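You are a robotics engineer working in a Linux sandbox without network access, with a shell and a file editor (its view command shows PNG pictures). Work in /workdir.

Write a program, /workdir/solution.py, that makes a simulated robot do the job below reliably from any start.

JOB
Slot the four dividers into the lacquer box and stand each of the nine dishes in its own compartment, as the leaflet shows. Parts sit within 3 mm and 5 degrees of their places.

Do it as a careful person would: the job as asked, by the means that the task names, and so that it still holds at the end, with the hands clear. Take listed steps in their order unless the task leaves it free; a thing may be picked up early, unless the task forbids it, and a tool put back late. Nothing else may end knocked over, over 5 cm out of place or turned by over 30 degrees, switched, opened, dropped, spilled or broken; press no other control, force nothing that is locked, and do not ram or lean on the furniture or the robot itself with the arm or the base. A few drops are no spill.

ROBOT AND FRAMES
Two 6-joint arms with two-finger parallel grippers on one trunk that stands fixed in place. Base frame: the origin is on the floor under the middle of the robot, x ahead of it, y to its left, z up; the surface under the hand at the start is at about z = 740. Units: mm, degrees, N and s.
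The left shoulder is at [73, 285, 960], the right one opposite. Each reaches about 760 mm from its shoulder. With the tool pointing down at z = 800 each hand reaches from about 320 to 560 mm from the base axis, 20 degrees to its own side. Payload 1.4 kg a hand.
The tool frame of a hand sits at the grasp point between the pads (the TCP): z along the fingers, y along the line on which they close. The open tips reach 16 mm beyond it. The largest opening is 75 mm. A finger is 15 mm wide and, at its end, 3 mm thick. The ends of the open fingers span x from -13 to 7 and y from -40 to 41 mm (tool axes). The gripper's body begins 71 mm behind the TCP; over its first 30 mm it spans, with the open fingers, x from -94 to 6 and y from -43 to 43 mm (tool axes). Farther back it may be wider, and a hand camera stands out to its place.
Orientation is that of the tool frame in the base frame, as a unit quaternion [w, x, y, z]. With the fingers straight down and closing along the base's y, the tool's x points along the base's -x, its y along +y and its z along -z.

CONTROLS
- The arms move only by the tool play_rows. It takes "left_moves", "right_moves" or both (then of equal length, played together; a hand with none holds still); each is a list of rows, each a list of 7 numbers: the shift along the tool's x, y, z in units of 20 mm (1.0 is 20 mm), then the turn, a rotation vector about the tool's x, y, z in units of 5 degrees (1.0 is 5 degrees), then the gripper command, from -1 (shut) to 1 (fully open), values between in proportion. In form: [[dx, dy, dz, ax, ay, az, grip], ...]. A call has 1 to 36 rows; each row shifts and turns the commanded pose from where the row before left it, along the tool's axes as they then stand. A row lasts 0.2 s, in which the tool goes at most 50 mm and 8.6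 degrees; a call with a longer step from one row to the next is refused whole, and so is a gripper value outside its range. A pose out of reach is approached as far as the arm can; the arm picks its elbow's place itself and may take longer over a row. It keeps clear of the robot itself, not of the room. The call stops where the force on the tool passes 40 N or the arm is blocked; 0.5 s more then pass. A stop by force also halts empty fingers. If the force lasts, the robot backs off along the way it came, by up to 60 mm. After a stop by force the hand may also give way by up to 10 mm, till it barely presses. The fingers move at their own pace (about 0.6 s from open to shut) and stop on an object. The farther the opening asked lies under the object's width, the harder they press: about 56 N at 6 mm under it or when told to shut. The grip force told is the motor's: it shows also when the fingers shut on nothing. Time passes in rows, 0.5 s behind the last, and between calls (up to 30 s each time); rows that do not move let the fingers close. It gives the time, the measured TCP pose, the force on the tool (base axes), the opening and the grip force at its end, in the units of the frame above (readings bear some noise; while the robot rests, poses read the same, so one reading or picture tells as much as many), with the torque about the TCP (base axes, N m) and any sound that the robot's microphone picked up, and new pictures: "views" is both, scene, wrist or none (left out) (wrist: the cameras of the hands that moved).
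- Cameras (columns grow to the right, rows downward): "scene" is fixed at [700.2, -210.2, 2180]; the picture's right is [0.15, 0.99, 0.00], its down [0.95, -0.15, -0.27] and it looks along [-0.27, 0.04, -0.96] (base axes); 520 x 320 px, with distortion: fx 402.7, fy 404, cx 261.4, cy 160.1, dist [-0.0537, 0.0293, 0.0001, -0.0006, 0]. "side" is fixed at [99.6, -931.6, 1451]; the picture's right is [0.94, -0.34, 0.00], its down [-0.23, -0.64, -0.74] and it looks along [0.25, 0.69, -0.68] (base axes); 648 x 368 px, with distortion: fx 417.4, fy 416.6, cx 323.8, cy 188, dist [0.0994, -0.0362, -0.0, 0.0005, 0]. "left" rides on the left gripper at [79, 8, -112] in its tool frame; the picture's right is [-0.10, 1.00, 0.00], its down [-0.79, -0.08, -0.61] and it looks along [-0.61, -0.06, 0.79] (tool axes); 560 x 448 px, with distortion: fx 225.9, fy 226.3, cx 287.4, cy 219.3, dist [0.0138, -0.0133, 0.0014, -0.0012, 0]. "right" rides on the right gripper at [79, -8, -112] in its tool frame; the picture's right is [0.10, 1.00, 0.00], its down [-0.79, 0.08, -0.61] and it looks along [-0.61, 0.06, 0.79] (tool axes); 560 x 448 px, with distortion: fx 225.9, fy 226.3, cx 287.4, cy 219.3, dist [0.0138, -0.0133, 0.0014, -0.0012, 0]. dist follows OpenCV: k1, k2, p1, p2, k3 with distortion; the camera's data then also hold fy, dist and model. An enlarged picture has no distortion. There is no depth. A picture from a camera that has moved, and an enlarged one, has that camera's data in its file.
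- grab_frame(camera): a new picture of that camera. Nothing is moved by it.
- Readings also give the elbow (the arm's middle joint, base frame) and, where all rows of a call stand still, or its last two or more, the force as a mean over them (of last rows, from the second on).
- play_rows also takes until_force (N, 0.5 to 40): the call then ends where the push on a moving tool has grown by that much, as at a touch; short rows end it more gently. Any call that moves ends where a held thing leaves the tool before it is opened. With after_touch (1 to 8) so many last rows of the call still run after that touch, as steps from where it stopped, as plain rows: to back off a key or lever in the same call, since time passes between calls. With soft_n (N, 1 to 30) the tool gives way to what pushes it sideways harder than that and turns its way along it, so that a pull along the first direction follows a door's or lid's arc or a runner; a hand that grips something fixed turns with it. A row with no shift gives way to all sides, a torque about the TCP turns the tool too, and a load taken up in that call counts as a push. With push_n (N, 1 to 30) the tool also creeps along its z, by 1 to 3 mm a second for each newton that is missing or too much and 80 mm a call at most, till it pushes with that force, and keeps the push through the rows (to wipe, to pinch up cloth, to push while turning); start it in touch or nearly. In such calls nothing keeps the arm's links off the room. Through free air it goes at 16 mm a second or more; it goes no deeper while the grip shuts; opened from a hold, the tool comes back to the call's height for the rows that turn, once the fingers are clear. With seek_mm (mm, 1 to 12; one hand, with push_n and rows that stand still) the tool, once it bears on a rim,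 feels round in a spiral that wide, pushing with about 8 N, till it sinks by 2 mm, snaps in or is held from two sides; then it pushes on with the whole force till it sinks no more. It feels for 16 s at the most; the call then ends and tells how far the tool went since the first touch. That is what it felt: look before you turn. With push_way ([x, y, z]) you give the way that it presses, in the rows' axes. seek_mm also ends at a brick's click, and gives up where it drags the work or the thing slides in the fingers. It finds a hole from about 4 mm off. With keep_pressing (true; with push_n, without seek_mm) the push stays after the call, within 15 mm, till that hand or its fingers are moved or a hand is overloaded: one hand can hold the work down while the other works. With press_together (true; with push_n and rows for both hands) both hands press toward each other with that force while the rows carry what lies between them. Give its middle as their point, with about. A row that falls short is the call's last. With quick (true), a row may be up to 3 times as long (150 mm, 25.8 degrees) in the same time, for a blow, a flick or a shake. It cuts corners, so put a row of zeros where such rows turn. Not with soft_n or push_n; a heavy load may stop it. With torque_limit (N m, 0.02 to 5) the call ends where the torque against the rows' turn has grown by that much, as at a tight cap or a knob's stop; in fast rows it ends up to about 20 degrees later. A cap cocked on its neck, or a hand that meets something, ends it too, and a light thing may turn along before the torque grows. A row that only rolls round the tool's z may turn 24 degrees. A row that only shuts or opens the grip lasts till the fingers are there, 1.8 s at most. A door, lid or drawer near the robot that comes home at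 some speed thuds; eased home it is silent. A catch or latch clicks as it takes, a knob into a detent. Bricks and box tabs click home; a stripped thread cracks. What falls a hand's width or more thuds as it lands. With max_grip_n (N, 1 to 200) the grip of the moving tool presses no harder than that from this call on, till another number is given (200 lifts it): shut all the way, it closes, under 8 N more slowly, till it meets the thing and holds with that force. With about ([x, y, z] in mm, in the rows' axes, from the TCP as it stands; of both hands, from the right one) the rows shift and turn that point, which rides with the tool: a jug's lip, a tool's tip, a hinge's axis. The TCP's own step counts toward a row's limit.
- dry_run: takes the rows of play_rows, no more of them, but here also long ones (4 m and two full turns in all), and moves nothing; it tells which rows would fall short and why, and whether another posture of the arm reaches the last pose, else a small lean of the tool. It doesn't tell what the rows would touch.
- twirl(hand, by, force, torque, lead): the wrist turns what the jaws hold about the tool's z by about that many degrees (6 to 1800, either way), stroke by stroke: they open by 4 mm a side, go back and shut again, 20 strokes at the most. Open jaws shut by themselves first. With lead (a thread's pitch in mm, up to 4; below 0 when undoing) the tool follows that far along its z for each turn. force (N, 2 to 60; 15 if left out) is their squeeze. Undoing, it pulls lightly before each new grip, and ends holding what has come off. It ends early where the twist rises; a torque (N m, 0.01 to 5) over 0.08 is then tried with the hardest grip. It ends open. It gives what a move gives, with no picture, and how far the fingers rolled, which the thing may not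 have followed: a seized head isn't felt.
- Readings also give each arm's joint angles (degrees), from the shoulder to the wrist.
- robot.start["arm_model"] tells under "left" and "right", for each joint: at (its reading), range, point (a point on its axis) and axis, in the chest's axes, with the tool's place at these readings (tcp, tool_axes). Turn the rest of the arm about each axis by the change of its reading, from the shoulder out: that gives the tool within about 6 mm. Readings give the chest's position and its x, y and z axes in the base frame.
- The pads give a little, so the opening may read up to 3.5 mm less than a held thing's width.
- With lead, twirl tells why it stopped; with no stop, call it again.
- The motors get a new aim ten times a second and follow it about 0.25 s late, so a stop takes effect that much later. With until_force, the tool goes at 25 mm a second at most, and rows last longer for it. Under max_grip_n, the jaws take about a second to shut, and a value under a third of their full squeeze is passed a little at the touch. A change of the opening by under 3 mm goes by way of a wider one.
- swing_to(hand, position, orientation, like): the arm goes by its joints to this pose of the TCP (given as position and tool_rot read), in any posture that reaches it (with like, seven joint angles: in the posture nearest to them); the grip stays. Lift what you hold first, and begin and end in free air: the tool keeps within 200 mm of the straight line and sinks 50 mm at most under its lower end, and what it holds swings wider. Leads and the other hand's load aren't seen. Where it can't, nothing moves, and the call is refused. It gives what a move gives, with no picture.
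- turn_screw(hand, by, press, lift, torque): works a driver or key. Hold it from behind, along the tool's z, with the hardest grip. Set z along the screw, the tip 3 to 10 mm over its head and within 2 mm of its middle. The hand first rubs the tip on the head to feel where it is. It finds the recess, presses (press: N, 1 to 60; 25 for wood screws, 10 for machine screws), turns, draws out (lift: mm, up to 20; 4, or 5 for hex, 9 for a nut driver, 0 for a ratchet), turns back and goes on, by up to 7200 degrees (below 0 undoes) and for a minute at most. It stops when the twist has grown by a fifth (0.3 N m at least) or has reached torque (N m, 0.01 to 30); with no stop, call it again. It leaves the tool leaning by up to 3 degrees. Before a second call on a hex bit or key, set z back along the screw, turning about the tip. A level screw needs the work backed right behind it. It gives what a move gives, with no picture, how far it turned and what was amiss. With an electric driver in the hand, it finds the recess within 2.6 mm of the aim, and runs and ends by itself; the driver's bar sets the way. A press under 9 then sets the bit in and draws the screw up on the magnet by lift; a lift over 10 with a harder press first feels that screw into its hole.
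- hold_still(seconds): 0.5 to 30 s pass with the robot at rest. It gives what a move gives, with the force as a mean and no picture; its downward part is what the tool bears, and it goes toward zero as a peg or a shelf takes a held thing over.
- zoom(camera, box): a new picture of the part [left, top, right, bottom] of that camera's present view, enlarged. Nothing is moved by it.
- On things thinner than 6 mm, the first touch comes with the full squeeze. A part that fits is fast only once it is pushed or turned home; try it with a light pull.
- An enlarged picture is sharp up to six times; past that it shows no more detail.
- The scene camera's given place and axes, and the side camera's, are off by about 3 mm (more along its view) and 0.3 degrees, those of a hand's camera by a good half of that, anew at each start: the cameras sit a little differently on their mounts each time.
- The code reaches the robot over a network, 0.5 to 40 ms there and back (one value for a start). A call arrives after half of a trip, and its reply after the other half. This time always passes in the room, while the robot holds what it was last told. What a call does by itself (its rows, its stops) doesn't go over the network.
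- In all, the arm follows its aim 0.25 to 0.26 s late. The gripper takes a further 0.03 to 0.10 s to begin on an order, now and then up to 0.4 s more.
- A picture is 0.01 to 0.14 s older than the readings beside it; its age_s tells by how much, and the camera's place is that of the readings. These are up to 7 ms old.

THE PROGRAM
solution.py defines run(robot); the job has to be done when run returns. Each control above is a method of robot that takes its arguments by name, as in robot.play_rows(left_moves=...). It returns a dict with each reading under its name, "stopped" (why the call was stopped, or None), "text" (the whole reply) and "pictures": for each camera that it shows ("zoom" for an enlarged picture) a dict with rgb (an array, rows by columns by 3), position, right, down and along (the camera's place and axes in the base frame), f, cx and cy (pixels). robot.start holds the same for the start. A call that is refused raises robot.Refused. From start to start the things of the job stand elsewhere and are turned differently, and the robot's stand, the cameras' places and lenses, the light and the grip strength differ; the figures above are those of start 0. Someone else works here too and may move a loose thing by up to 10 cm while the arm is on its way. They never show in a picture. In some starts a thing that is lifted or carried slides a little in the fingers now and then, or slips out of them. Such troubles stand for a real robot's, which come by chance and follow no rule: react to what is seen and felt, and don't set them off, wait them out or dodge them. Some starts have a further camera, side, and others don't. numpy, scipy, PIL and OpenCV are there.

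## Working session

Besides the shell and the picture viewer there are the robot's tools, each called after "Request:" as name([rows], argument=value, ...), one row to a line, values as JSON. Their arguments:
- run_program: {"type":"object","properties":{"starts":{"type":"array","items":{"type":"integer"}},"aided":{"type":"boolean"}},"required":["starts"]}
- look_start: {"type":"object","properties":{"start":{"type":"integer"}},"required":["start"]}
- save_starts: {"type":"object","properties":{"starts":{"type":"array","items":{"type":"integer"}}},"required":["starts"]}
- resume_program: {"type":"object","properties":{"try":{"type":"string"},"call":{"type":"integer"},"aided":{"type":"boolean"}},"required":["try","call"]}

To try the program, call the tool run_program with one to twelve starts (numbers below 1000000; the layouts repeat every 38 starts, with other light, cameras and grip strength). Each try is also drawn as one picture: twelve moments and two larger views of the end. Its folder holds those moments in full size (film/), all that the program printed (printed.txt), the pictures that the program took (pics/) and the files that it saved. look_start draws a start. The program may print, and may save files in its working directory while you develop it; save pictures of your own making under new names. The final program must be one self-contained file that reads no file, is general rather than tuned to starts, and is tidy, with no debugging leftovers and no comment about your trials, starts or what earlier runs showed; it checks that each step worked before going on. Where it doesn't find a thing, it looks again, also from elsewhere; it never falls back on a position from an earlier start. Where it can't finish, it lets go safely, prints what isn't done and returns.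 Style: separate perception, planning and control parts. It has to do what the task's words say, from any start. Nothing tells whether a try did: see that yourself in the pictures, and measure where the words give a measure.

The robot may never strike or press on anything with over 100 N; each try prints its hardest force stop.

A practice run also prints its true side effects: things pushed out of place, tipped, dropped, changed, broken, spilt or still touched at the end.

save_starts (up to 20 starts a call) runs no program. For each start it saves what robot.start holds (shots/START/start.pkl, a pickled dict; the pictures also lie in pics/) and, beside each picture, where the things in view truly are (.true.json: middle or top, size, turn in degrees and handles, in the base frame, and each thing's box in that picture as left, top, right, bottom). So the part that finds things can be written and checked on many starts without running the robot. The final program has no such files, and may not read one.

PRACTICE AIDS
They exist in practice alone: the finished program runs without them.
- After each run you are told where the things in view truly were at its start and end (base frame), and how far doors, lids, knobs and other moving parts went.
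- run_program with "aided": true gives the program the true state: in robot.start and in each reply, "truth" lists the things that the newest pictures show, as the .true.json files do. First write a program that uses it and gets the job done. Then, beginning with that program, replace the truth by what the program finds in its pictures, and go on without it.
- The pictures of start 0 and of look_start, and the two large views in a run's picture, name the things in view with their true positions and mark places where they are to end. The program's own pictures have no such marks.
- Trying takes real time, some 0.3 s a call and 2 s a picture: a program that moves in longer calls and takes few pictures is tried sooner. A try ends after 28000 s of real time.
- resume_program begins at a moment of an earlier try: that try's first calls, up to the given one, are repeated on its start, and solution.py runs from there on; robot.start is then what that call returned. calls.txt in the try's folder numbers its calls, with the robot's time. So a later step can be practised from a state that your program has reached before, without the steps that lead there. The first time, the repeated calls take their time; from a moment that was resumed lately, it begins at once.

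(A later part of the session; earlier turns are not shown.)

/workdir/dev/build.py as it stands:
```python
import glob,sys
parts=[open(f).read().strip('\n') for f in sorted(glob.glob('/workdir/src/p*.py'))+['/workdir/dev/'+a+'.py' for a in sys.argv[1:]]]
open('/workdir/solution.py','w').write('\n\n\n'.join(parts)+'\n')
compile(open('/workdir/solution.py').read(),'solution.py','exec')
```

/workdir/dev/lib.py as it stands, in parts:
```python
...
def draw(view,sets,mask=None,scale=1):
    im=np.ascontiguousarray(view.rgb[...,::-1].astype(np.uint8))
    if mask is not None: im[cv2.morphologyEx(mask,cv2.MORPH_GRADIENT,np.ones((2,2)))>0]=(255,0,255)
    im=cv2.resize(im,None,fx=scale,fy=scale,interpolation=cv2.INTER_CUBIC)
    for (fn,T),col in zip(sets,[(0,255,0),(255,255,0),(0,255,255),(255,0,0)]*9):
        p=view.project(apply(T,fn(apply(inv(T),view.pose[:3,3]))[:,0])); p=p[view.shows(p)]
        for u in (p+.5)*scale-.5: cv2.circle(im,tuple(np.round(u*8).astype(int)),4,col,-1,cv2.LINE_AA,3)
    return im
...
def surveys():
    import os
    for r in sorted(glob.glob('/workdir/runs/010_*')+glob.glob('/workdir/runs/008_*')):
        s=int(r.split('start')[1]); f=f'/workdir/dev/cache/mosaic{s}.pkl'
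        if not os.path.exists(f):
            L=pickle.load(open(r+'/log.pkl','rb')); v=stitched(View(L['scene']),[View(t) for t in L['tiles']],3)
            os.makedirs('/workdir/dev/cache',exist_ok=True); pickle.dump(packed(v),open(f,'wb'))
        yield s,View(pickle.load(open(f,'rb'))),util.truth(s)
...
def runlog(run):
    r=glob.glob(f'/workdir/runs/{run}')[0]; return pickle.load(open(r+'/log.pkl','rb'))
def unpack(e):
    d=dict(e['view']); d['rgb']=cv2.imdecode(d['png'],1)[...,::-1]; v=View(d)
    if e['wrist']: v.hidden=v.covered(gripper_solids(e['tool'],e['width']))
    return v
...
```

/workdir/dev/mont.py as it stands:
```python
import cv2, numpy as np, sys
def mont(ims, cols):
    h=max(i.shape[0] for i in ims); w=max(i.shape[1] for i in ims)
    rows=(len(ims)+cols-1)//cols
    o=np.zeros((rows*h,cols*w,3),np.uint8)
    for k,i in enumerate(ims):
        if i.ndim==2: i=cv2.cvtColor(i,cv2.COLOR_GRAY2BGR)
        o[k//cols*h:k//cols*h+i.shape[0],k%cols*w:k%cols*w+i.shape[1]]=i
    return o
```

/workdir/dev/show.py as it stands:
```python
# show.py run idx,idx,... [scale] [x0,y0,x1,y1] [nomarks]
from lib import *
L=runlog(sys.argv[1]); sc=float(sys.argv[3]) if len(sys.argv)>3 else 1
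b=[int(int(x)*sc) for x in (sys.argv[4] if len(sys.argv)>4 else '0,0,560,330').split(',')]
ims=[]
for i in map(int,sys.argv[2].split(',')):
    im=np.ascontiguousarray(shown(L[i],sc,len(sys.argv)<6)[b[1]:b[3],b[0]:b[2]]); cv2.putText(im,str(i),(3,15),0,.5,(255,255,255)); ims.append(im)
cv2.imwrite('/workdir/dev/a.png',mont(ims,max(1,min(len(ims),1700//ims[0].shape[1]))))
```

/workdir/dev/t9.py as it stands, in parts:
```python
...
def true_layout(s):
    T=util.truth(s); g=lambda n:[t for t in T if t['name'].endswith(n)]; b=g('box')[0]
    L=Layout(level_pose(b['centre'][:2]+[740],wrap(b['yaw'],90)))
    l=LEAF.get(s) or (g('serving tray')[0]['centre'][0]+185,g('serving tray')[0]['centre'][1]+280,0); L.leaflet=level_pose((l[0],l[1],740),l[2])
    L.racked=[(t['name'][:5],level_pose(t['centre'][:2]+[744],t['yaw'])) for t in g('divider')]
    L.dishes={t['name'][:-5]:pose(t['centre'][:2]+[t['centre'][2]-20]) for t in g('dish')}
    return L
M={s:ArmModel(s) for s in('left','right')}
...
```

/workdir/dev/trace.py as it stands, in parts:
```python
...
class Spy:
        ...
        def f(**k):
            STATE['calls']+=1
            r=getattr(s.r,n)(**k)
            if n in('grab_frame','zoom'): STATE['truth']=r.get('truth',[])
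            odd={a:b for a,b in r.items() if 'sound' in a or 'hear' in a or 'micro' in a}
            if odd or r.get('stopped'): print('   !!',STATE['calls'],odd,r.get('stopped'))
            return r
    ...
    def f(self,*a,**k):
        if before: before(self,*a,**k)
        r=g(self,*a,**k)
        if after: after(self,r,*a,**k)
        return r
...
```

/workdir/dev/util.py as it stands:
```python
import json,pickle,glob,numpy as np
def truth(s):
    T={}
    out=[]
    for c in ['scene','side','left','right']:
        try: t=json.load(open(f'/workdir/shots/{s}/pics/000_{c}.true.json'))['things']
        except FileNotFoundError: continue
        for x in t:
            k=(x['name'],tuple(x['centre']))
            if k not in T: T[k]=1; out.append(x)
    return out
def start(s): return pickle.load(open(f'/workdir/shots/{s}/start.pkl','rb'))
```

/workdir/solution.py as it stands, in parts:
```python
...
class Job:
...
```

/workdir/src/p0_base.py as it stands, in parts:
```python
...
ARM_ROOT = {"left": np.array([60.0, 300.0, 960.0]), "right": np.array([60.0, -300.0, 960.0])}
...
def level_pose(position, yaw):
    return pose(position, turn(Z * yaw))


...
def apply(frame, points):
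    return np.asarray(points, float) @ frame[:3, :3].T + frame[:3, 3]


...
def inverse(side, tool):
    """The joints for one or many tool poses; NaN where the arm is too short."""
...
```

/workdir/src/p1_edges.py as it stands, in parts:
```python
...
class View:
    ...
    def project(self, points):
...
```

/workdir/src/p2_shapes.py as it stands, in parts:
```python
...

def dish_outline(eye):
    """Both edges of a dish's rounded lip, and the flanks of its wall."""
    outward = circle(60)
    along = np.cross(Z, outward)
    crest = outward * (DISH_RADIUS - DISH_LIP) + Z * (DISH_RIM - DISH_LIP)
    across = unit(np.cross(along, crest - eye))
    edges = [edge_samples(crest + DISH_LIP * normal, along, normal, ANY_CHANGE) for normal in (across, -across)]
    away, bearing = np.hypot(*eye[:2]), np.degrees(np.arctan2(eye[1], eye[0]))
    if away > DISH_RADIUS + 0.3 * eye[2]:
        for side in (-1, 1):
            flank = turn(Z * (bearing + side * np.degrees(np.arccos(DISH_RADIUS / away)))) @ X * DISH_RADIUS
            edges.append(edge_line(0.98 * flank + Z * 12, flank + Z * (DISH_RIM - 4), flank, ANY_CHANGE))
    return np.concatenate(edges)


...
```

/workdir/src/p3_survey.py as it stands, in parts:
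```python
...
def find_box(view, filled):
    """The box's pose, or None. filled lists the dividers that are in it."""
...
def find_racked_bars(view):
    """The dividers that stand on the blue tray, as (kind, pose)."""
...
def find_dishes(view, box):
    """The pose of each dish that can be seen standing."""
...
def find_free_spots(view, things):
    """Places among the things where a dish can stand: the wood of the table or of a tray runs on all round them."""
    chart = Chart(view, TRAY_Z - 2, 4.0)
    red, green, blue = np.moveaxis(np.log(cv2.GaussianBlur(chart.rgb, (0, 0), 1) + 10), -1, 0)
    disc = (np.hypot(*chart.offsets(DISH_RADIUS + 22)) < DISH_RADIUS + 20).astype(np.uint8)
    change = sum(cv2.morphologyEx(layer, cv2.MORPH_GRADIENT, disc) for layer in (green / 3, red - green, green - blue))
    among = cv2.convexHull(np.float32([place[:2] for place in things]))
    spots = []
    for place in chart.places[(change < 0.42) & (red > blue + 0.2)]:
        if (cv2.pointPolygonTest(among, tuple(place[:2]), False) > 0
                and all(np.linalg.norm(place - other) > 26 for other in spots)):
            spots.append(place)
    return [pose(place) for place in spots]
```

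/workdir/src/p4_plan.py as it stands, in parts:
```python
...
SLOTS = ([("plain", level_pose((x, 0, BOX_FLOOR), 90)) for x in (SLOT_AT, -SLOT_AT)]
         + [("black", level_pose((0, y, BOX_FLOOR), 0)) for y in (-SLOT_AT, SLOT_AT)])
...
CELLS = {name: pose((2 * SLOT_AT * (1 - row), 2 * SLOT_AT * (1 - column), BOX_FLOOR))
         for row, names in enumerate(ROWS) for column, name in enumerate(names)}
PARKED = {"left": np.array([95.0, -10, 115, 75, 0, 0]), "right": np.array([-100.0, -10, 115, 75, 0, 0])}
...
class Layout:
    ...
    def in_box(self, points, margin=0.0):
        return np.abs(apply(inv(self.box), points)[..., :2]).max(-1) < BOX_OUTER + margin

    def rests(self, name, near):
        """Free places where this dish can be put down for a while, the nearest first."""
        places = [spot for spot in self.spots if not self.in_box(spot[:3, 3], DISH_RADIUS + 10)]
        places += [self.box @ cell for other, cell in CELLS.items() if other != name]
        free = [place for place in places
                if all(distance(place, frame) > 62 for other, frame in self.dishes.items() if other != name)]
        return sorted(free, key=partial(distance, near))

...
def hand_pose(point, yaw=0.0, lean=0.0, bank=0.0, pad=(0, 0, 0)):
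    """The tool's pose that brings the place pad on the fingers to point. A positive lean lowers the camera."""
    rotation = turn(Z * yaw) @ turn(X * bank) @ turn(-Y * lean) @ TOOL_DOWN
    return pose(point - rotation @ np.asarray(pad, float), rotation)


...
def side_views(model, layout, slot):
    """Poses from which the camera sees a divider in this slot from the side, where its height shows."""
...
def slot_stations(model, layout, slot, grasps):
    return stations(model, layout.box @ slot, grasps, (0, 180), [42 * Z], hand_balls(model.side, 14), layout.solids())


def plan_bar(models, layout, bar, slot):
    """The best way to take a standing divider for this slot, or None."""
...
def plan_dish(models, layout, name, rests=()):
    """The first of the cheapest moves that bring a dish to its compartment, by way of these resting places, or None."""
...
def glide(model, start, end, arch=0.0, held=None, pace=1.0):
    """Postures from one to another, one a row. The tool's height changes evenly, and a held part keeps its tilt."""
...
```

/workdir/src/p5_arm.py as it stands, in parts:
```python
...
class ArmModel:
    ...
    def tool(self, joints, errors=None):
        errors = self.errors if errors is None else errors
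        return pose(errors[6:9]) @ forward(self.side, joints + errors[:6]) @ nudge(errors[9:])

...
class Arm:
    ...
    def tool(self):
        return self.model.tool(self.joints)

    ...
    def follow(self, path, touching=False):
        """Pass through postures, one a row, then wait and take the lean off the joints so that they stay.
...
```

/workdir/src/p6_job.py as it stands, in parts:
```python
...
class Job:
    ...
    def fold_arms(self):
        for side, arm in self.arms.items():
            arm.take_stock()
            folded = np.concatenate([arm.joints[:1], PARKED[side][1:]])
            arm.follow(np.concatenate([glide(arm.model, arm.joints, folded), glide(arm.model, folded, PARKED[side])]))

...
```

```bash
cd /workdir; sed -i 's/np.float32(\[place\[:2\] for place in things\])/np.float32([frame[:2, 3] for frame in things])/' src/p3_survey.py
cat > dev/t11.py <<'E'
from t9 import *
for s,v,T in surveys():
    box=find_box(v,[]); d=find_dishes(v,box); b=find_racked_bars(v)
    L=true_layout(s); L.spots=find_free_spots(v,[box,*d.values(),*[x[1] for x in b]])+list(L.dishes.values()); out=[]; t0=time.time()
    for kind,slot in SLOTS:
        m,i=min([x for x in [(plan_bar(M,L,P,slot),i) for i,(k,P) in enumerate(L.racked) if k==kind] if x[0]],key=lambda x:x[0].cost)
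        put=slot_stations(M[m.side],L,slot,[m.grasp])[1][0]
        out.append(str(len(side_views(M[m.side],L,slot@put.spin)))); L.racked.pop(i); L.filled.append((kind,slot))
    for n,cell in CELLS.items():
        ch=[]
        for _ in range(4):
            m=plan_dish(M,L,n)
            if not m or m.cost>13: m=plan_dish(M,L,n,L.rests(n,L.dishes[n])[:45])
            if not m: out.append('NO:'+n); break
            ch.append(m)
            if m.stopover is None: break
            L.dishes[n]=m.stopover
        out.append('.' if len(ch)==1 and ch[0].cost<11 else n[:4]+':'+'>'.join('%s%.0f(l%d%s%s)'%(m.side[0],m.cost,round(np.degrees(np.arcsin(m.grasp.tool[0,2]))),'' if m.grasp.firm else ' c%.0f'%m.grasp.cost,'' if m.stopover is None else ' B' if L.in_box(m.stopover[:3,3]) else '') for m in ch))
        L.dishes[n]=L.box@cell
    print(s,'%.0fs'%(time.time()-t0),' '.join(out),flush=True)
E
cd dev; python3 t11.py; cd ..; python3 dev/build.py trace
```

```text
0 7s 4 5 3 4 . . . . . . . . .
15 18s 5 3 3 5 . . . . . ches:r14(l-25)>r6(l10) . . .
12 14s 3 5 4 5 . . . fish:r51(l59 c26)>r8(l25) . . . . carr:l13(l45)
17 7s 4 5 5 5 blac:r12(l45) egg :l12(l45) . fish:r12(l40) . . . . .
22 7s 3 3 4 5 blac:r15(l50) . . fish:r13(l45) . . . . .
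24 17s 3 4 3 4 . egg :r32(l59 c8)>r7(l20) . . . . lotu:r21(l55) . .
28 16s 4 5 4 5 blac:r39(l59 c14)>r10(l35) . . . . . . . .
34 19s 3 4 3 4 blac:r11(l40) . . fish:r32(l59 c8)>r10(l35) . ches:r13(l45) . . .
6 11s 4 5 4 5 . . . . . . lotu:r12(l40) . carr:r30(l59 c7)>r11(l35)
7 13s 4 5 4 5 . egg :r33(l59 c8)>r10(l35) . . . . . . .
```

Request:
run_program(starts=[3], aided=true)

```text
start 3: the program ran to its end; ended at 1062 s after 586 calls; force stops 0; side effects: none; picture: runs/014_start3/film.png
truly, at the start (base frame, mm): lacquer box middle [415.0, 1.0, 755.0], turned -87.0 degrees; plain divider middle [465.0, 310.0, 755.0], turned 0.0 degrees; black divider middle [465.0, 360.0, 755.0], turned 0.0 degrees; plain divider middle [465.0, 210.0, 755.0], turned 0.0 degrees; black divider middle [465.0, 260.0, 755.0], turned 0.0 degrees; black bean dish middle [563.0, -436.0, 760.0], turned 100.0 degrees; egg roll dish middle [732.0, -266.0, 760.0], turned -129.0 degrees; kelp roll dish middle [348.0, -274.0, 764.0], turned -16.0 degrees; fish cake dish middle [553.0, -290.0, 764.0], turned -40.0 degrees; prawn dish middle [348.0, -192.0, 764.0], turned 58.0 degrees; chestnut dish middle [476.0, -448.0, 760.0], turned 53.0 degrees; lotus root dish middle [463.0, -248.0, 764.0], turned -166.0 degrees; salmon roe dish middle [595.0, -40.0, 760.0], turned 117.0 degrees; carrot dish middle [363.0, -480.0, 760.0], turned 106.0 degrees; serving tray middle [448.0, -274.0, 746.0], turned -90.0 degrees; divider tray middle [465.0, 285.0, 746.0], turned -90.0 degrees
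truly, at the end (base frame, mm): lacquer box middle [415.0, 1.0, 755.0], turned -87.0 degrees; plain divider middle [454.0, 4.0, 758.0], turned -87.0 degrees; black divider middle [417.0, -38.0, 758.0], turned 3.0 degrees; plain divider middle [376.0, -1.0, 758.0], turned -87.0 degrees; black divider middle [412.0, 40.0, 758.0], turned 3.0 degrees; black bean dish middle [490.0, 85.0, 767.0], turned 78.0 degrees; egg roll dish middle [483.0, -1.0, 767.0], turned -111.0 degrees; kelp roll dish middle [348.0, -274.0, 764.0], turned -16.0 degrees; fish cake dish middle [553.0, -290.0, 764.0], turned -40.0 degrees; prawn dish middle [348.0, -192.0, 764.0], turned 58.0 degrees; chestnut dish middle [476.0, -448.0, 760.0], turned 53.0 degrees; lotus root dish middle [463.0, -248.0, 764.0], turned -166.0 degrees; salmon roe dish middle [595.0, -40.0, 760.0], turned 117.0 degrees; carrot dish middle [363.0, -480.0, 760.0], turned 106.0 degrees; lacquer box leaflet middle [745.0, 13.0, 873.0], turned -90.0 degrees; serving tray middle [448.0, -274.0, 746.0], turned -90.0 degrees
```

```bash
cd /workdir; grep -vE "^   " runs/014_start3/printed.txt | cut -c1-210 | head -70
```

```text
SURVEY #0 c16 box [418.68  -4.31] 3.5 bars 4 + 0 dishes 9 placed 0 leaflet True
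SURVEY #17 c64 box [418.71  -4.3 ] 3.5 bars 4 + 0 dishes 9 placed 0 leaflet True
CAL right 8 [-0.42  0.13  0.15  1.07  0.52 -0.62  7.56 -6.17 -1.62 -0.57  0.66 -0.12 -0.03  0.05 -0.01]
CAL left 8 [ 0.27  0.16  0.12 -3.1  -0.41 -0.59 -8.83 -4.65 -0.14 -0.03 -0.06 -0.33 -0.    0.14  0.01]
FETCH_BAR plain c64
 PLAN left lean 0 cost 0.3 firm 1 yaw 0 at [-55.   0.  17.] via None
 PLAN left lean 0 cost 0.3 firm 1 yaw 0 at [-55.   0.  17.] via None
DELIVER_BAR plain c72
 INSERTED True
INSPECT_BAR plain c97
FETCH_BAR plain c99
 PLAN left lean -5 cost 0.3 firm 1 yaw 0 at [-55.   0.  17.] via None
DELIVER_BAR plain c108
 INSERTED False
 INSERTED True
INSPECT_BAR plain c142
FETCH_BAR black c144
 PLAN left lean 5 cost 1.3 firm 1 yaw 0 at [-69.   0.  17.] via None
 PLAN left lean 5 cost 1.3 firm 1 yaw 0 at [-69.   0.  17.] via None
DELIVER_BAR black c154
 INSERTED True
INSPECT_BAR black c169
FETCH_BAR black c171
 PLAN left lean 5 cost 1.3 firm 1 yaw 0 at [-69.   0.  17.] via None
DELIVER_BAR black c184
 INSERTED True
INSPECT_BAR black c196
FETCH_DISH black bean c198
 PLAN right lean 30 cost 9.1 firm 1 yaw -9 at [ 0.  0. 26.] via None
DELIVER_DISH black bean c207
 STOOD black bean [-4.82  0.19  0.1 ] 0.9 true [-5.75  0.28]
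FETCH_DISH black bean c234
 PLAN left lean 10 cost 6.5 firm 1 yaw 40 at [ 0.  0. 26.] via None
DELIVER_DISH black bean c246
 STOOD black bean [0.6  0.03 0.21] 0.8 true [0.29 0.96]
FETCH_DISH egg roll c259
 PLAN right lean 50 cost 14.4 firm 1 yaw 19 at [ 0.  0. 26.] via None
 PLAN right lean 50 cost 14.4 firm 1 yaw 19 at [ 0.  0. 26.] via None
DELIVER_DISH egg roll c271
 STOOD egg roll [-2.87 -0.56  0.4 ] 4.1 true [-7.15 -4.77]
FETCH_DISH egg roll c287
 PLAN left lean 20 cost 7.0 firm 1 yaw -40 at [ 0.  0. 26.] via None
DELIVER_DISH egg roll c303
 STOOD egg roll [1.65 3.19 0.06] 0.6 true [2.26 2.75]
FETCH_DISH egg roll c320
 PLAN right lean 20 cost 7.2 firm 1 yaw 50 at [ 0.  0. 26.] via None
DELIVER_DISH egg roll c333
 STOOD egg roll [-3.58 -2.34 -0.11] 3.3 true [-7.1  -3.77]
FETCH_DISH egg roll c353
 PLAN left lean 20 cost 7.2 firm 1 yaw -40 at [ 0.  0. 26.] via None
DELIVER_DISH egg roll c364
 STOOD egg roll [2.69 0.38 0.07] 2.7 true [-4.53  7.11]
FETCH_DISH egg roll c385
 PLAN left lean 20 cost 7.1 firm 1 yaw -40 at [ 0.  0. 26.] via None
DELIVER_DISH egg roll c394
 STOOD egg roll [-3.45  3.4   0.49] 3.2 true [-4.63  5.11]
FETCH_DISH egg roll c408
 PLAN left lean 20 cost 7.3 firm 1 yaw -40 at [ 0.  0. 26.] via None
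DELIVER_DISH egg roll c415
 STOOD egg roll [-1.2   4.1   0.38] 2.4 true [-2.58  6.01]
FETCH_DISH egg roll c428
 PLAN left lean 20 cost 7.3 firm 1 yaw -50 at [ 0.  0. 26.] via None
DELIVER_DISH egg roll c443
 STOOD egg roll [-2.18  2.38 -0.23] 2.0 true [-0.85  0.91]
FETCH_DISH egg roll c461
 PLAN left lean 20 cost 7.1 firm 1 yaw -40 at [ 0.  0. 26.] via None
DELIVER_DISH egg roll c470
 STOOD egg roll [ 0.6   1.81 -0.11] 1.9 true [1.15 0.81]
FETCH_DISH egg roll c486
 PLAN right lean 20 cost 7.0 firm 1 yaw 50 at [ 0.  0. 26.] via None
```

```bash
cd /workdir; awk '/FETCH_DISH/{c++} c==1||c==3' runs/014_start3/printed.txt | cut -c1-150 | sed 's/  */ /g'
```

```text
FETCH_DISH black bean c198
 PLAN right lean 30 cost 9.1 firm 1 yaw -9 at [ 0. 0. 26.] via None
 #58 c202 dish 0.99/136 [-1.48 -4.46 -3.23 -0.74 -0.04 0. ]
 like True 0.99 kelp roll 0.77
 step [-0.43 1.47 2.89 -4.69 0. 0.32] miss [ 0.67 -1.52 1.35 -0.3 0.03 -0.14] F [ 2. -1. 0.]
 step [ 0. 4.12 0. -2.97 0.5 0.21] miss [ 0.14 -1.11 0.11 0.17 0.96 0.28] F [-0. 0. -1.]
 #59 c205 dish 0.85/128 [ 0.54 0.11 -0.54 0.45 0.88 -0. ]
 like True 0.95 kelp roll 0.81
 grip 0 -> 50.3
 step [ 0.22 -5.86 -1.52 6.42 -0.29 -0.4 ] miss [ 7.08 0.61 5.03 -0.12 1.23 0.18] F [ 1. 0. -1.]
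DELIVER_DISH black bean c207
 #60 c209 dish 0.69/91 [ 1.09 -1.12 -1.47 -0.33 -1.73 0. ]
 like True 0.64 kelp roll 0.69
 #60 c209 box 0.90/221 [-1.47 -0.25 -0.61 0.08 -0.26 0.13]
 step [ 0. 2.99 -3.85 1.92 0.3 -0.25] miss [-1.41 0.2 -2.81 -0.19 0.31 -0.18] F [ 3. 2. -1.]
 step [-0.13 3.17 0. -2.58 0.48 0.42] miss [-2.4 0.12 -1.99 0.06 1.39 0.21] F [-3. -3. -2.]
 step [ 0. 0. 0. -0.59 0. -0.23] miss [-1.73 1.16 -4.43 0.2 1.13 0.14] F [-2. -2. -1.]
 step [ 0. -0.48 0. 0. -0.24 0. ] miss [-2.26 0.65 -4.16 0.13 1.17 0.06] F [-4. -3. -1.]
 step [ 0. -0.41 0. -0.2 0. 0.21] miss [-2.01 0.15 -4.98 0.01 0.96 0.2 ] F [-0. -1. -1.]
 step [ 0. -0.53 0. 0. 0. -0.15] miss [-1.93 0.19 -1.69 0.06 0.72 0.01] F [ 3. 3. -2.]
 #61 c216 dish 0.80/90 [ 1.4 -1.14 -0.56 -2.08 -0.53 0. ]
 like True 0.70 kelp roll 0.66
 #61 c216 box 0.99/213 [-0.29 0.82 -0.26 0.03 -0.06 -0.01]
 step [-0.37 0. 0. 0. 1.78 -0.61] miss [-2.54 -0.8 -1.88 -0.39 0.46 -0.29] F [ 1. -0. -2.]
 step [ 0. -0.13 0. -0.45 0. -1.11] miss [-2.48 0.46 -1.79 0.08 0.18 -1.03] F [ 5. 4. -0.]
 step [-0.16 0. 0. -0.52 0.72 1.07] miss [-2.47 0.06 -3.09 0.15 0.04 -0.19] F [ 0. -0. -0.]
 step [ 0. -0.27 0. -0.31 0. -0.18] miss [-3.28 -1.57 -4.32 0.14 -0.18 -0.28] F [-3. -3. -0.]
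 #62 c221 dish 0.82/90 [ 0.43 -0.06 -0.2 -0.13 -0.11 0. ]
 like True 0.67 kelp roll 0.66
 #62 c221 box 0.99/216 [ 0.52 -1.04 0.02 -0.03 0.08 0.16]
 step [ 0. 0. -0.93 0.69 0. -0.89] miss [-3.78 0.15 -4.06 0.31 -0.01 -0.75] F [3. 2. 0.]
 step [ 0. 0. -0.65 0. 0. -0.24] miss [-2.12 1.07 -1.31 0.38 -0.19 -0.84] F [ 3. 2. -1.]
 step [ 0. 0. 0. -0.45 0. 0.79] miss [-2.27 -0.04 -1.26 0.05 -0.18 -0.27] F [ 2. 1. -0.]
 step [ 0. 0. 0. -0.47 0. -0.35] miss [-2.18 -0.29 -1.24 0.18 -0.21 -0.59] F [-0. 0. -1.]
 #63 c226 dish 0.83/90 [ 0.42 0.01 -0.19 -0.07 -0.21 -0. ]
 like True 0.67 kelp roll 0.65
 #63 c226 box 0.99/214 [-0.02 -0.38 -0.01 0.1 -0.01 0.01]
 step [ 0. -0.12 0. -0.24 0. 0. ] miss [-0.67 2.86 -0.09 0.34 -0.49 -0.33] F [-5. -4. -1.]
 step [ 0. 0. 0. -0.19 -0.78 0. ] miss [-1.88 0.63 -1.48 -0.28 -0.32 -0.75] F [-0. -1. -1.]
 step [-0.04 0. 0. -0.4 0. 0. ] miss [-0.75 0.33 -1.09 -0.28 -0.56 -0.87] F [ 3. 3. -2.]
 step [ 0. 0. 0. -0.14 0. 0.2 ] miss [ 1.08 0.34 -0.44 -0.37 -0.95 -0.73] F [ 3. 1. -1.]
 step [0. 0.24 0. 0. 0. 0.43] miss [-0.36 -0.29 0.95 -0.33 -0.56 -0.64] F [-3. -3. -1.]
 grip 61.0 -> 61.1
 #64 c233 box 0.99/206 [ 0.21 1.44 0.49 -0.11 -0.01 -0.1 ]
 #64 c233 dish 0.89/114 [-3.72 3.47 0.1 0.24 -0.82 -0. ]
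 like True 0.89 kelp roll 0.73
 step [ 0. -3.22 -5.42 8.64 0. 0. ] miss [-5.86 -1.06 -2.64 0.05 -0.99 -0.06] F [2. 1. 0.]
 STOOD black bean [-4.82 0.19 0.1 ] 0.9 true [-5.75 0.28]
FETCH_DISH egg roll c259
 PLAN right lean 50 cost 14.4 firm 1 yaw 19 at [ 0. 0. 26.] via None
 PLAN right lean 50 cost 14.4 firm 1 yaw 19 at [ 0. 0. 26.] via None
 #71 c264 dish 0.81/136 [ 0.14 -4.54 -3.25 0.09 -0.03 0. ]
 like True 0.95 chestnut 0.94
 step [-0.3 2.71 0. -1.97 0. 0.22] miss [ 1.53 -2.53 6.04 -0.31 -0.21 -0.23] F [-5. -0. 0.]
 step [0. 0.56 0. 0. 0.64 0. ] miss [ 1.11 -2.12 4.36 0.19 -0.19 0.11] F [4. 0. 1.]
 step [0. 0.41 0. 0. 0.59 0.29] miss [-0.26 -0.7 1.82 0.56 0.22 0.69] F [ 1. 1. -0.]
 step [ 0.3 3.51 0. -3.17 -0.91 0. ] miss [ 0.37 -0.42 1.21 0.17 0.56 0.41] F [-7. 1. 2.]
 #72 c269 dish 0.69/131 [ 1.53 1.06 1.82 -0.2 0.52 0. ]
 like True 0.42 salmon roe 0.63
 grip 0 -> 50.3
 step [ 0.28 -5.54 0. 4.66 -0.57 -0.5 ] miss [16.81 1.66 6.07 -0.34 1.73 0.36] F [-1. -2. -1.]
DELIVER_DISH egg roll c271
 #73 c274 dish 0.71/99 [ 6.12 1.19 1.09 2. 2.88 -0. ]
 like True 0.17 prawn 0.31
 #73 c274 box 0.97/238 [-0.37 -0.14 -0.43 0.4 -0.19 0.22]
 step [ 0.74 0.67 5.1 -10.61 -2.48 1.17] miss [-6.34 -0.99 -5.44 -0.15 1.21 0.16] F [-1. 1. -2.]
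 step [ 0. 0. 0. -1.68 0. 0. ] miss [-0.42 0.25 -0.35 0.04 -0.46 0.18] F [ 1. 2. -1.]
 step [ 0. 4.99 0. -4.68 0. 0.12] miss [-0.36 1.5 0.93 -0.07 -0.27 0.28] F [ 2. 1. -2.]
 step [-0.17 0. 0. 0. 0. 0. ] miss [-0.12 -0.41 0.96 -0.01 -0.28 0.1 ] F [-1. -0. -2.]
 #74 c279 dish 0.81/97 [ 0.15 -1.1 -1.39 -3.19 -2.97 0. ]
 like True 0.25 carrot 0.35
 #74 c279 box 0.94/184 [ 0.56 0.11 -1.24 0.13 0.28 0.18]
 step [-0.78 0. -2.81 6.3 2.5 -2.72] miss [ 0.91 -1.76 -0.14 -0.33 -0.29 -0.39] F [-2. -1. -1.]
 step [0. 0. 0. 0.16 0.56 0. ] miss [ 0.77 -1.31 -0.35 -0.17 -0.24 -0.23] F [0. 0. 0.]
 step [0. 0. 0. 0.13 0.42 0. ] miss [ 0.59 -0.51 -0.03 -0.21 -0.2 0.09] F [ 2. 0. -1.]
 #75 c283 dish 0.79/98 [ 0.1 0.4 0.06 -0.23 -0.23 0. ]
 like True 0.36 carrot 0.49
 #75 c283 box 0.95/192 [-0.22 -0.21 0.18 -0.06 -0.03 -0.05]
 step [ 0. 0.25 0. 0. 0. -0.19] miss [ 0.42 -0.04 2.22 -0.44 -0.37 0.02] F [-1. -0. -1.]
 grip 61.0 -> 61.4
 #76 c286 box 0.95/181 [ 0.17 -0.11 0.61 0.16 0.19 -0.02]
 #76 c286 dish 0.81/136 [-0.21 0.21 0.3 0.88 3.99 -0. ]
 like True 0.43 carrot 0.60
 step [ 0. -7.66 -1.5 9.16 0. 0. ] miss [-4.57 0.27 -0.15 -0.15 -0.78 0.09] F [-0. -1. 1.]
 STOOD egg roll [-2.87 -0.56 0.4 ] 4.1 true [-7.15 -4.77]
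```

```bash
cd /workdir/dev; python3 show.py '014*' 59,60,63,64,71,72,75,76 2.6 210,120,370,270; cp a.png b.png;  python3 show.py '014*' 59,60,63,64,71,72,75,76 2.6 210,120,370,270 no; python3 -c "
import cv2,numpy as np; cv2.imwrite('a.png',np.vstack([cv2.imread('b.png'),cv2.imread('a.png')]))"
```

```text
(no output)
```

View /workdir/dev/a.png

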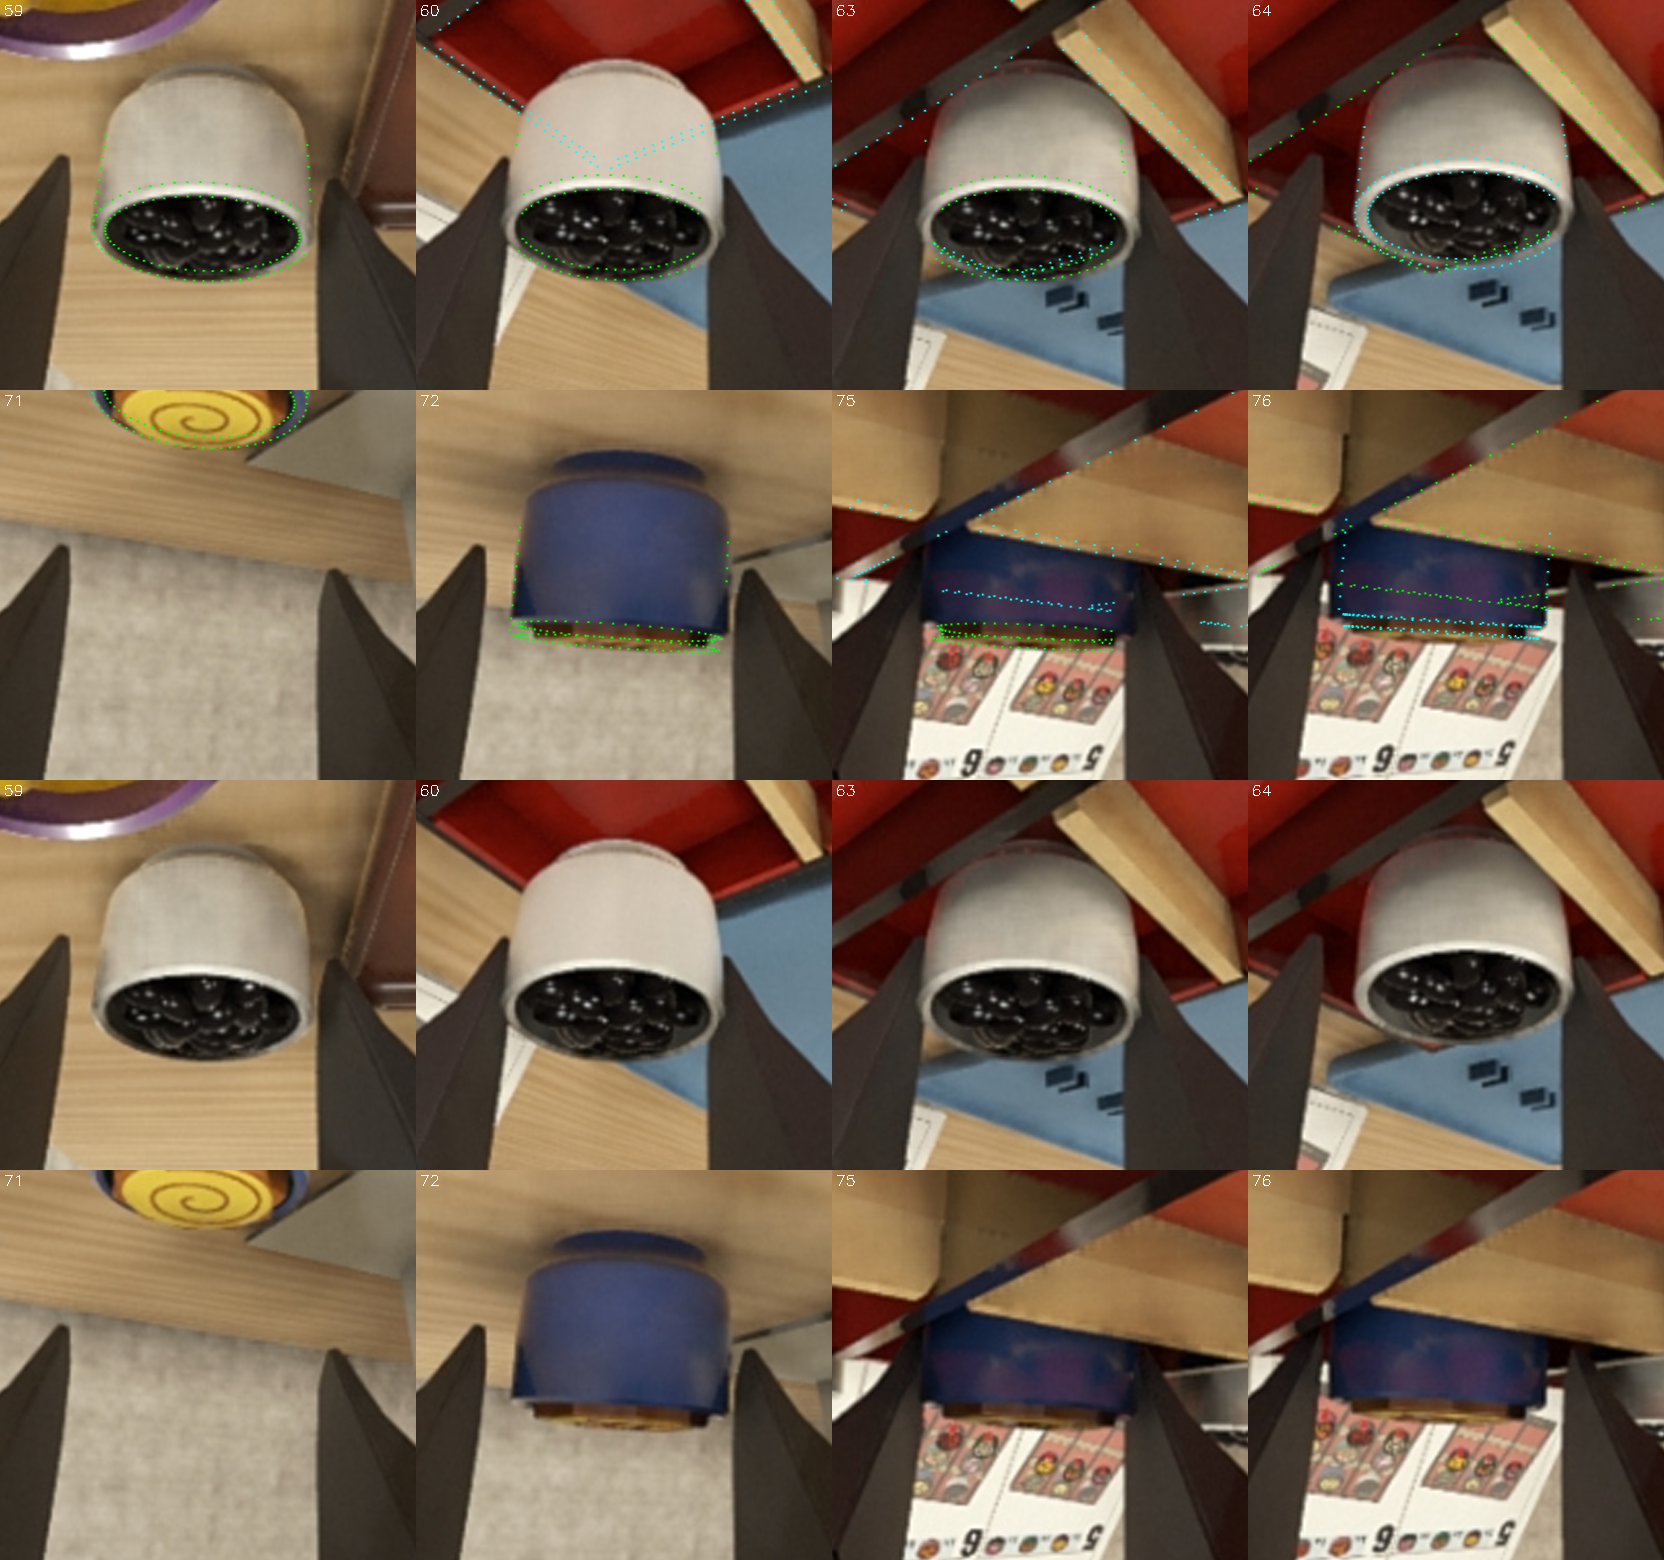

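```bash
cd /workdir; sed -n 205,209p runs/014_start3/calls.txt | cut -c1-400; awk '/FETCH_DISH/{c++} c==6' runs/014_start3/printed.txt | cut -c1-150 | sed 's/  */ /g' | grep -v like
```

```text
205 389.2 s grab_frame
206 390.4 s play_rows
207 392.9 s play_rows
208 399.6 s play_rows
209 399.6 s grab_frame
FETCH_DISH egg roll c353
 PLAN left lean 20 cost 7.2 firm 1 yaw -40 at [ 0. 0. 26.] via None
 #92 c358 dish 0.97/136 [-2.28 -4.93 1.26 0.5 0.33 0. ]
 step [-0.5 0. 4.38 -3.76 0.7 0.82] miss [-4.53 -1.56 -3.42 -0.3 0.67 -0.23] F [ 2. -1. -0.]
 step [ 0. -0.31 0. -0.82 0.39 0.15] miss [-0.68 -1.17 0.99 0.13 -0.48 -0.03] F [ 3. -2. 0.]
 step [ 0.12 3.71 0. -2.76 0. 0. ] miss [ 0.19 -0.51 0.16 0.12 0.22 0.05] F [-2. 2. 0.]
 #93 c362 dish 0.88/136 [ 0.94 -0.25 -2.2 0.62 0.83 0. ]
 grip 0 -> 50.2
 step [ 0.1 -3.18 -5.09 8.06 0. 0. ] miss [ 6.22 -0.78 1.56 -0.06 1.01 -0.02] F [ 1. -1. -1.]
DELIVER_DISH egg roll c364
 #94 c366 dish 0.88/93 [ 3.77 -0.69 -1.34 -2.01 -2.31 -0. ]
 #94 c366 box 0.93/337 [-0.92 -0.86 0.78 -0.07 -0.03 -0.15]
 step [-0.24 1.04 0. -0.17 0.94 0. ] miss [-4.63 -1.04 -6.19 -0.35 1.09 -0.11] F [ 1. -1. -1.]
 step [ 0. -0.65 0. -0.54 0.17 0. ] miss [-2.39 -0.08 -1.84 -0.09 0.42 -0.04] F [ 2. -2. -0.]
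 step [ 0. 1.94 2.88 -5.26 0. 0.13] miss [-3.7 -0.17 -3.83 -0.09 0.9 0.08] F [-1. 0. -2.]
 step [ 0. -0.39 0. -0.47 0. 0.17] miss [-0.15 -0.84 -2.65 -0.04 0.18 0.06] F [-3. 2. -1.]
 step [ 0. -0.31 0. 0.18 0.21 0. ] miss [-3.11 0.73 -2.7 0.28 0.81 0.24] F [-1. 1. -1.]
 step [ 0. -0.27 0. -0.42 -0.31 0. ] miss [ 1.4 1.37 1.02 0.19 -0.06 0.27] F [-3. 1. -2.]
 #95 c373 dish 0.86/96 [ 0.7 -0.17 -1.11 -0.77 1.16 -0. ]
 #95 c373 box 0.97/333 [-0.15 -0.12 0.28 0.08 0.22 -0.08]
 step [ 0. -1.43 3.65 -3.16 0. 0.74] miss [ 2. 0.36 1.93 -0.6 -0.27 0.91] F [-1. 1. -0.]
 step [0. 0.19 0. 0.26 0. 0. ] miss [ 0.71 1.18 1.52 -0.61 -0.03 1.02] F [-1. -0. 0.]
 step [-0.22 0.2 0. 0. 0. -1.16] miss [ 1.21 -1.2 0.94 -0.18 -0.02 -0.31] F [-1. 0. -1.]
 step [0. 0. 0. 0.22 0.37 0. ] miss [-1.7 0.15 -0.63 0.13 0.5 -0.15] F [ 0. 0. -1.]
 #96 c378 dish 0.85/96 [ 0.29 0.03 -0.09 -0.21 -0.18 -0. ]
 #96 c378 box 0.94/338 [-0. -0.5 0.13 -0. 0.03 -0. ]
 step [ 0. 0. 0. -0.27 0. 0.73] miss [ 1.35 -0.08 -0.27 -0.14 -0.27 0.37] F [ 2. -1. -0.]
 step [ 0. 0. 0. 0.27 0. -0.27] miss [ 0.09 0.4 -0.47 -0.15 0. 0.13] F [-1. 2. -2.]
 #97 c381 dish 0.89/97 [ 0.27 -0.12 -0.21 -0.11 -0.25 -0. ]
 #97 c381 box 0.94/339 [ 0.1 0.05 0.04 -0.01 0.02 0.12]
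 step [0. 0.2 0. 0. 0. 0. ] miss [-2.01 -0.62 0.11 -0.47 0.13 0.3 ] F [ 2. -2. -1.]
 grip 61.0 -> 61.2
 #98 c384 box 0.93/334 [-0. -0.32 -0.26 0.03 -0.01 -0.05]
 #98 c384 dish 0.78/136 [ 3.39 2.55 0.03 -0.63 2.6 -0. ]
 step [ 0. -3.19 -5.55 8.75 0. 0. ] miss [-6.68 1.48 -5.47 -0.09 -1.36 -0.01] F [-2. 2. 0.]
 STOOD egg roll [2.69 0.38 0.07] 2.7 true [-4.53 7.11]
```

```bash
cd /workdir/dev; cat > crop.py <<'E'
# crop.py run idx,... [marks]: dish crops
from lib import *
L=runlog(sys.argv[1]); ims=[]; sc=3.3
for i in map(int,sys.argv[2].split(',')):
    e=L[i]; v=unpack(e); f=[f for f in e['fits'] if f['name']=='dish_outline'][-1]
    im=draw(v,[(partial(dish_outline,**f['kw']),f['pose'])] if sys.argv[3:] else [],None,sc); c=v.project(apply(f['pose'],Z*22))*sc
    im=cv2.getRectSubPix(im,(400,400),tuple(map(float,c)))[::-1,::-1].copy(); cv2.putText(im,str(i),(3,15),0,.5,(255,255,255)); ims.append(im)
cv2.imwrite('a.png',mont(ims,4))
E
python3 crop.py '014*' 58,60,66,67,92,93,94,98,71,72,73,86
```

```text
(no output)
```

View /workdir/dev/a.png

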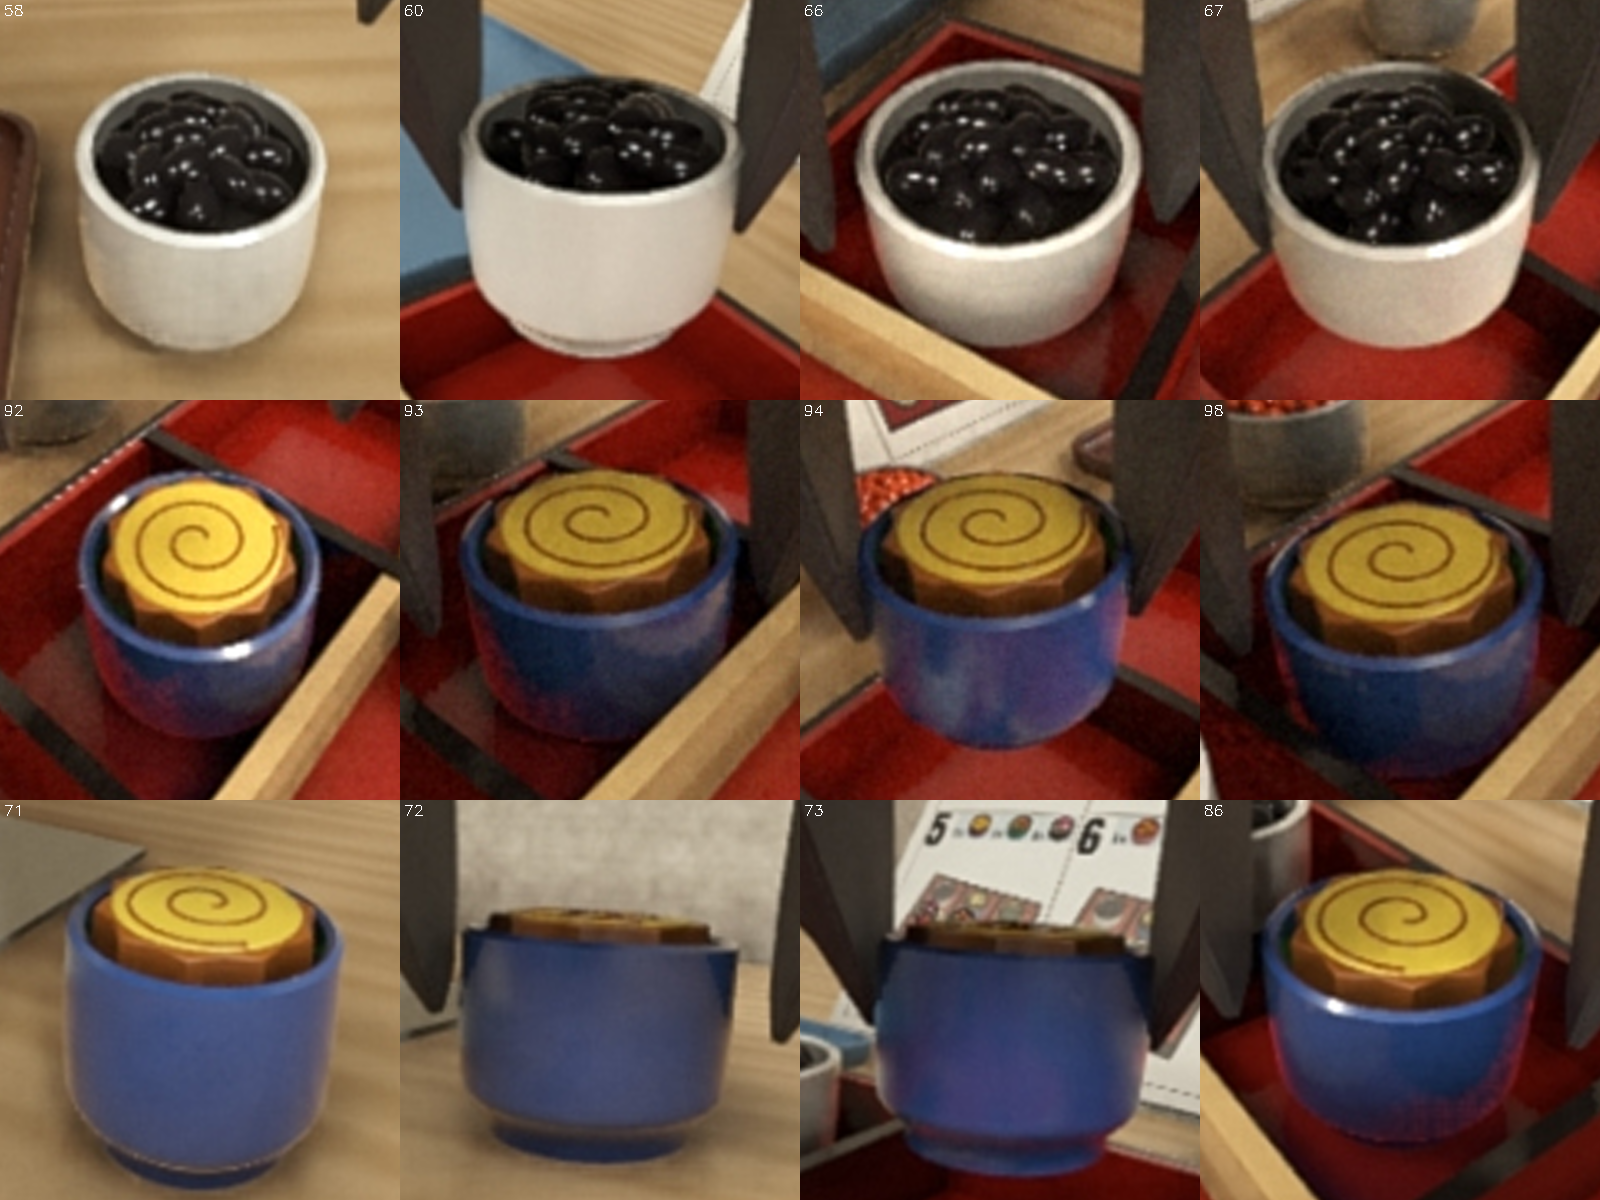

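```bash
cd /workdir; cat > dev/exp2.py <<'E'
def work(self):
    self.fold_arms(); rng=np.random.default_rng(1); out=[]
    for side,arm in self.arms.items():
        sg=1 if side=='left' else -1
        for r,lean in ((260,-5),(340,0),(420,5),(490,15),(550,25),(610,38),(660,50),(700,59),(580,30),(380,0)):
            b=sg*rng.uniform(60,85); q0=inverse(side,hand_pose(apply(level_pose(ARM_ROOT[side],b),(r,0,-150)),b,lean))
            if not q0[2]>26: print('skip',r,q0); continue
            arm.follow(glide(arm.model,arm.joints,q0),True)
            for k in range(9):
                d=rng.choice([-1,1],6)*rng.uniform(0.3,2.5,6)*(rng.random(6)<0.75); d=np.where(np.abs(arm.joints+d-q0)>2.6,-d,d)
                a=arm.joints; arm.follow(glide(arm.model,a,a+d,pace=0.5),True); out.append((side,r,a,d,arm.joints))
        arm.follow(glide(arm.model,arm.joints,PARKED[side]),True)
    pickle.dump(out,open('moves.pkl','wb'))
Job.work=work
E
python3 dev/build.py trace exp2
```

```text
(no output)
```

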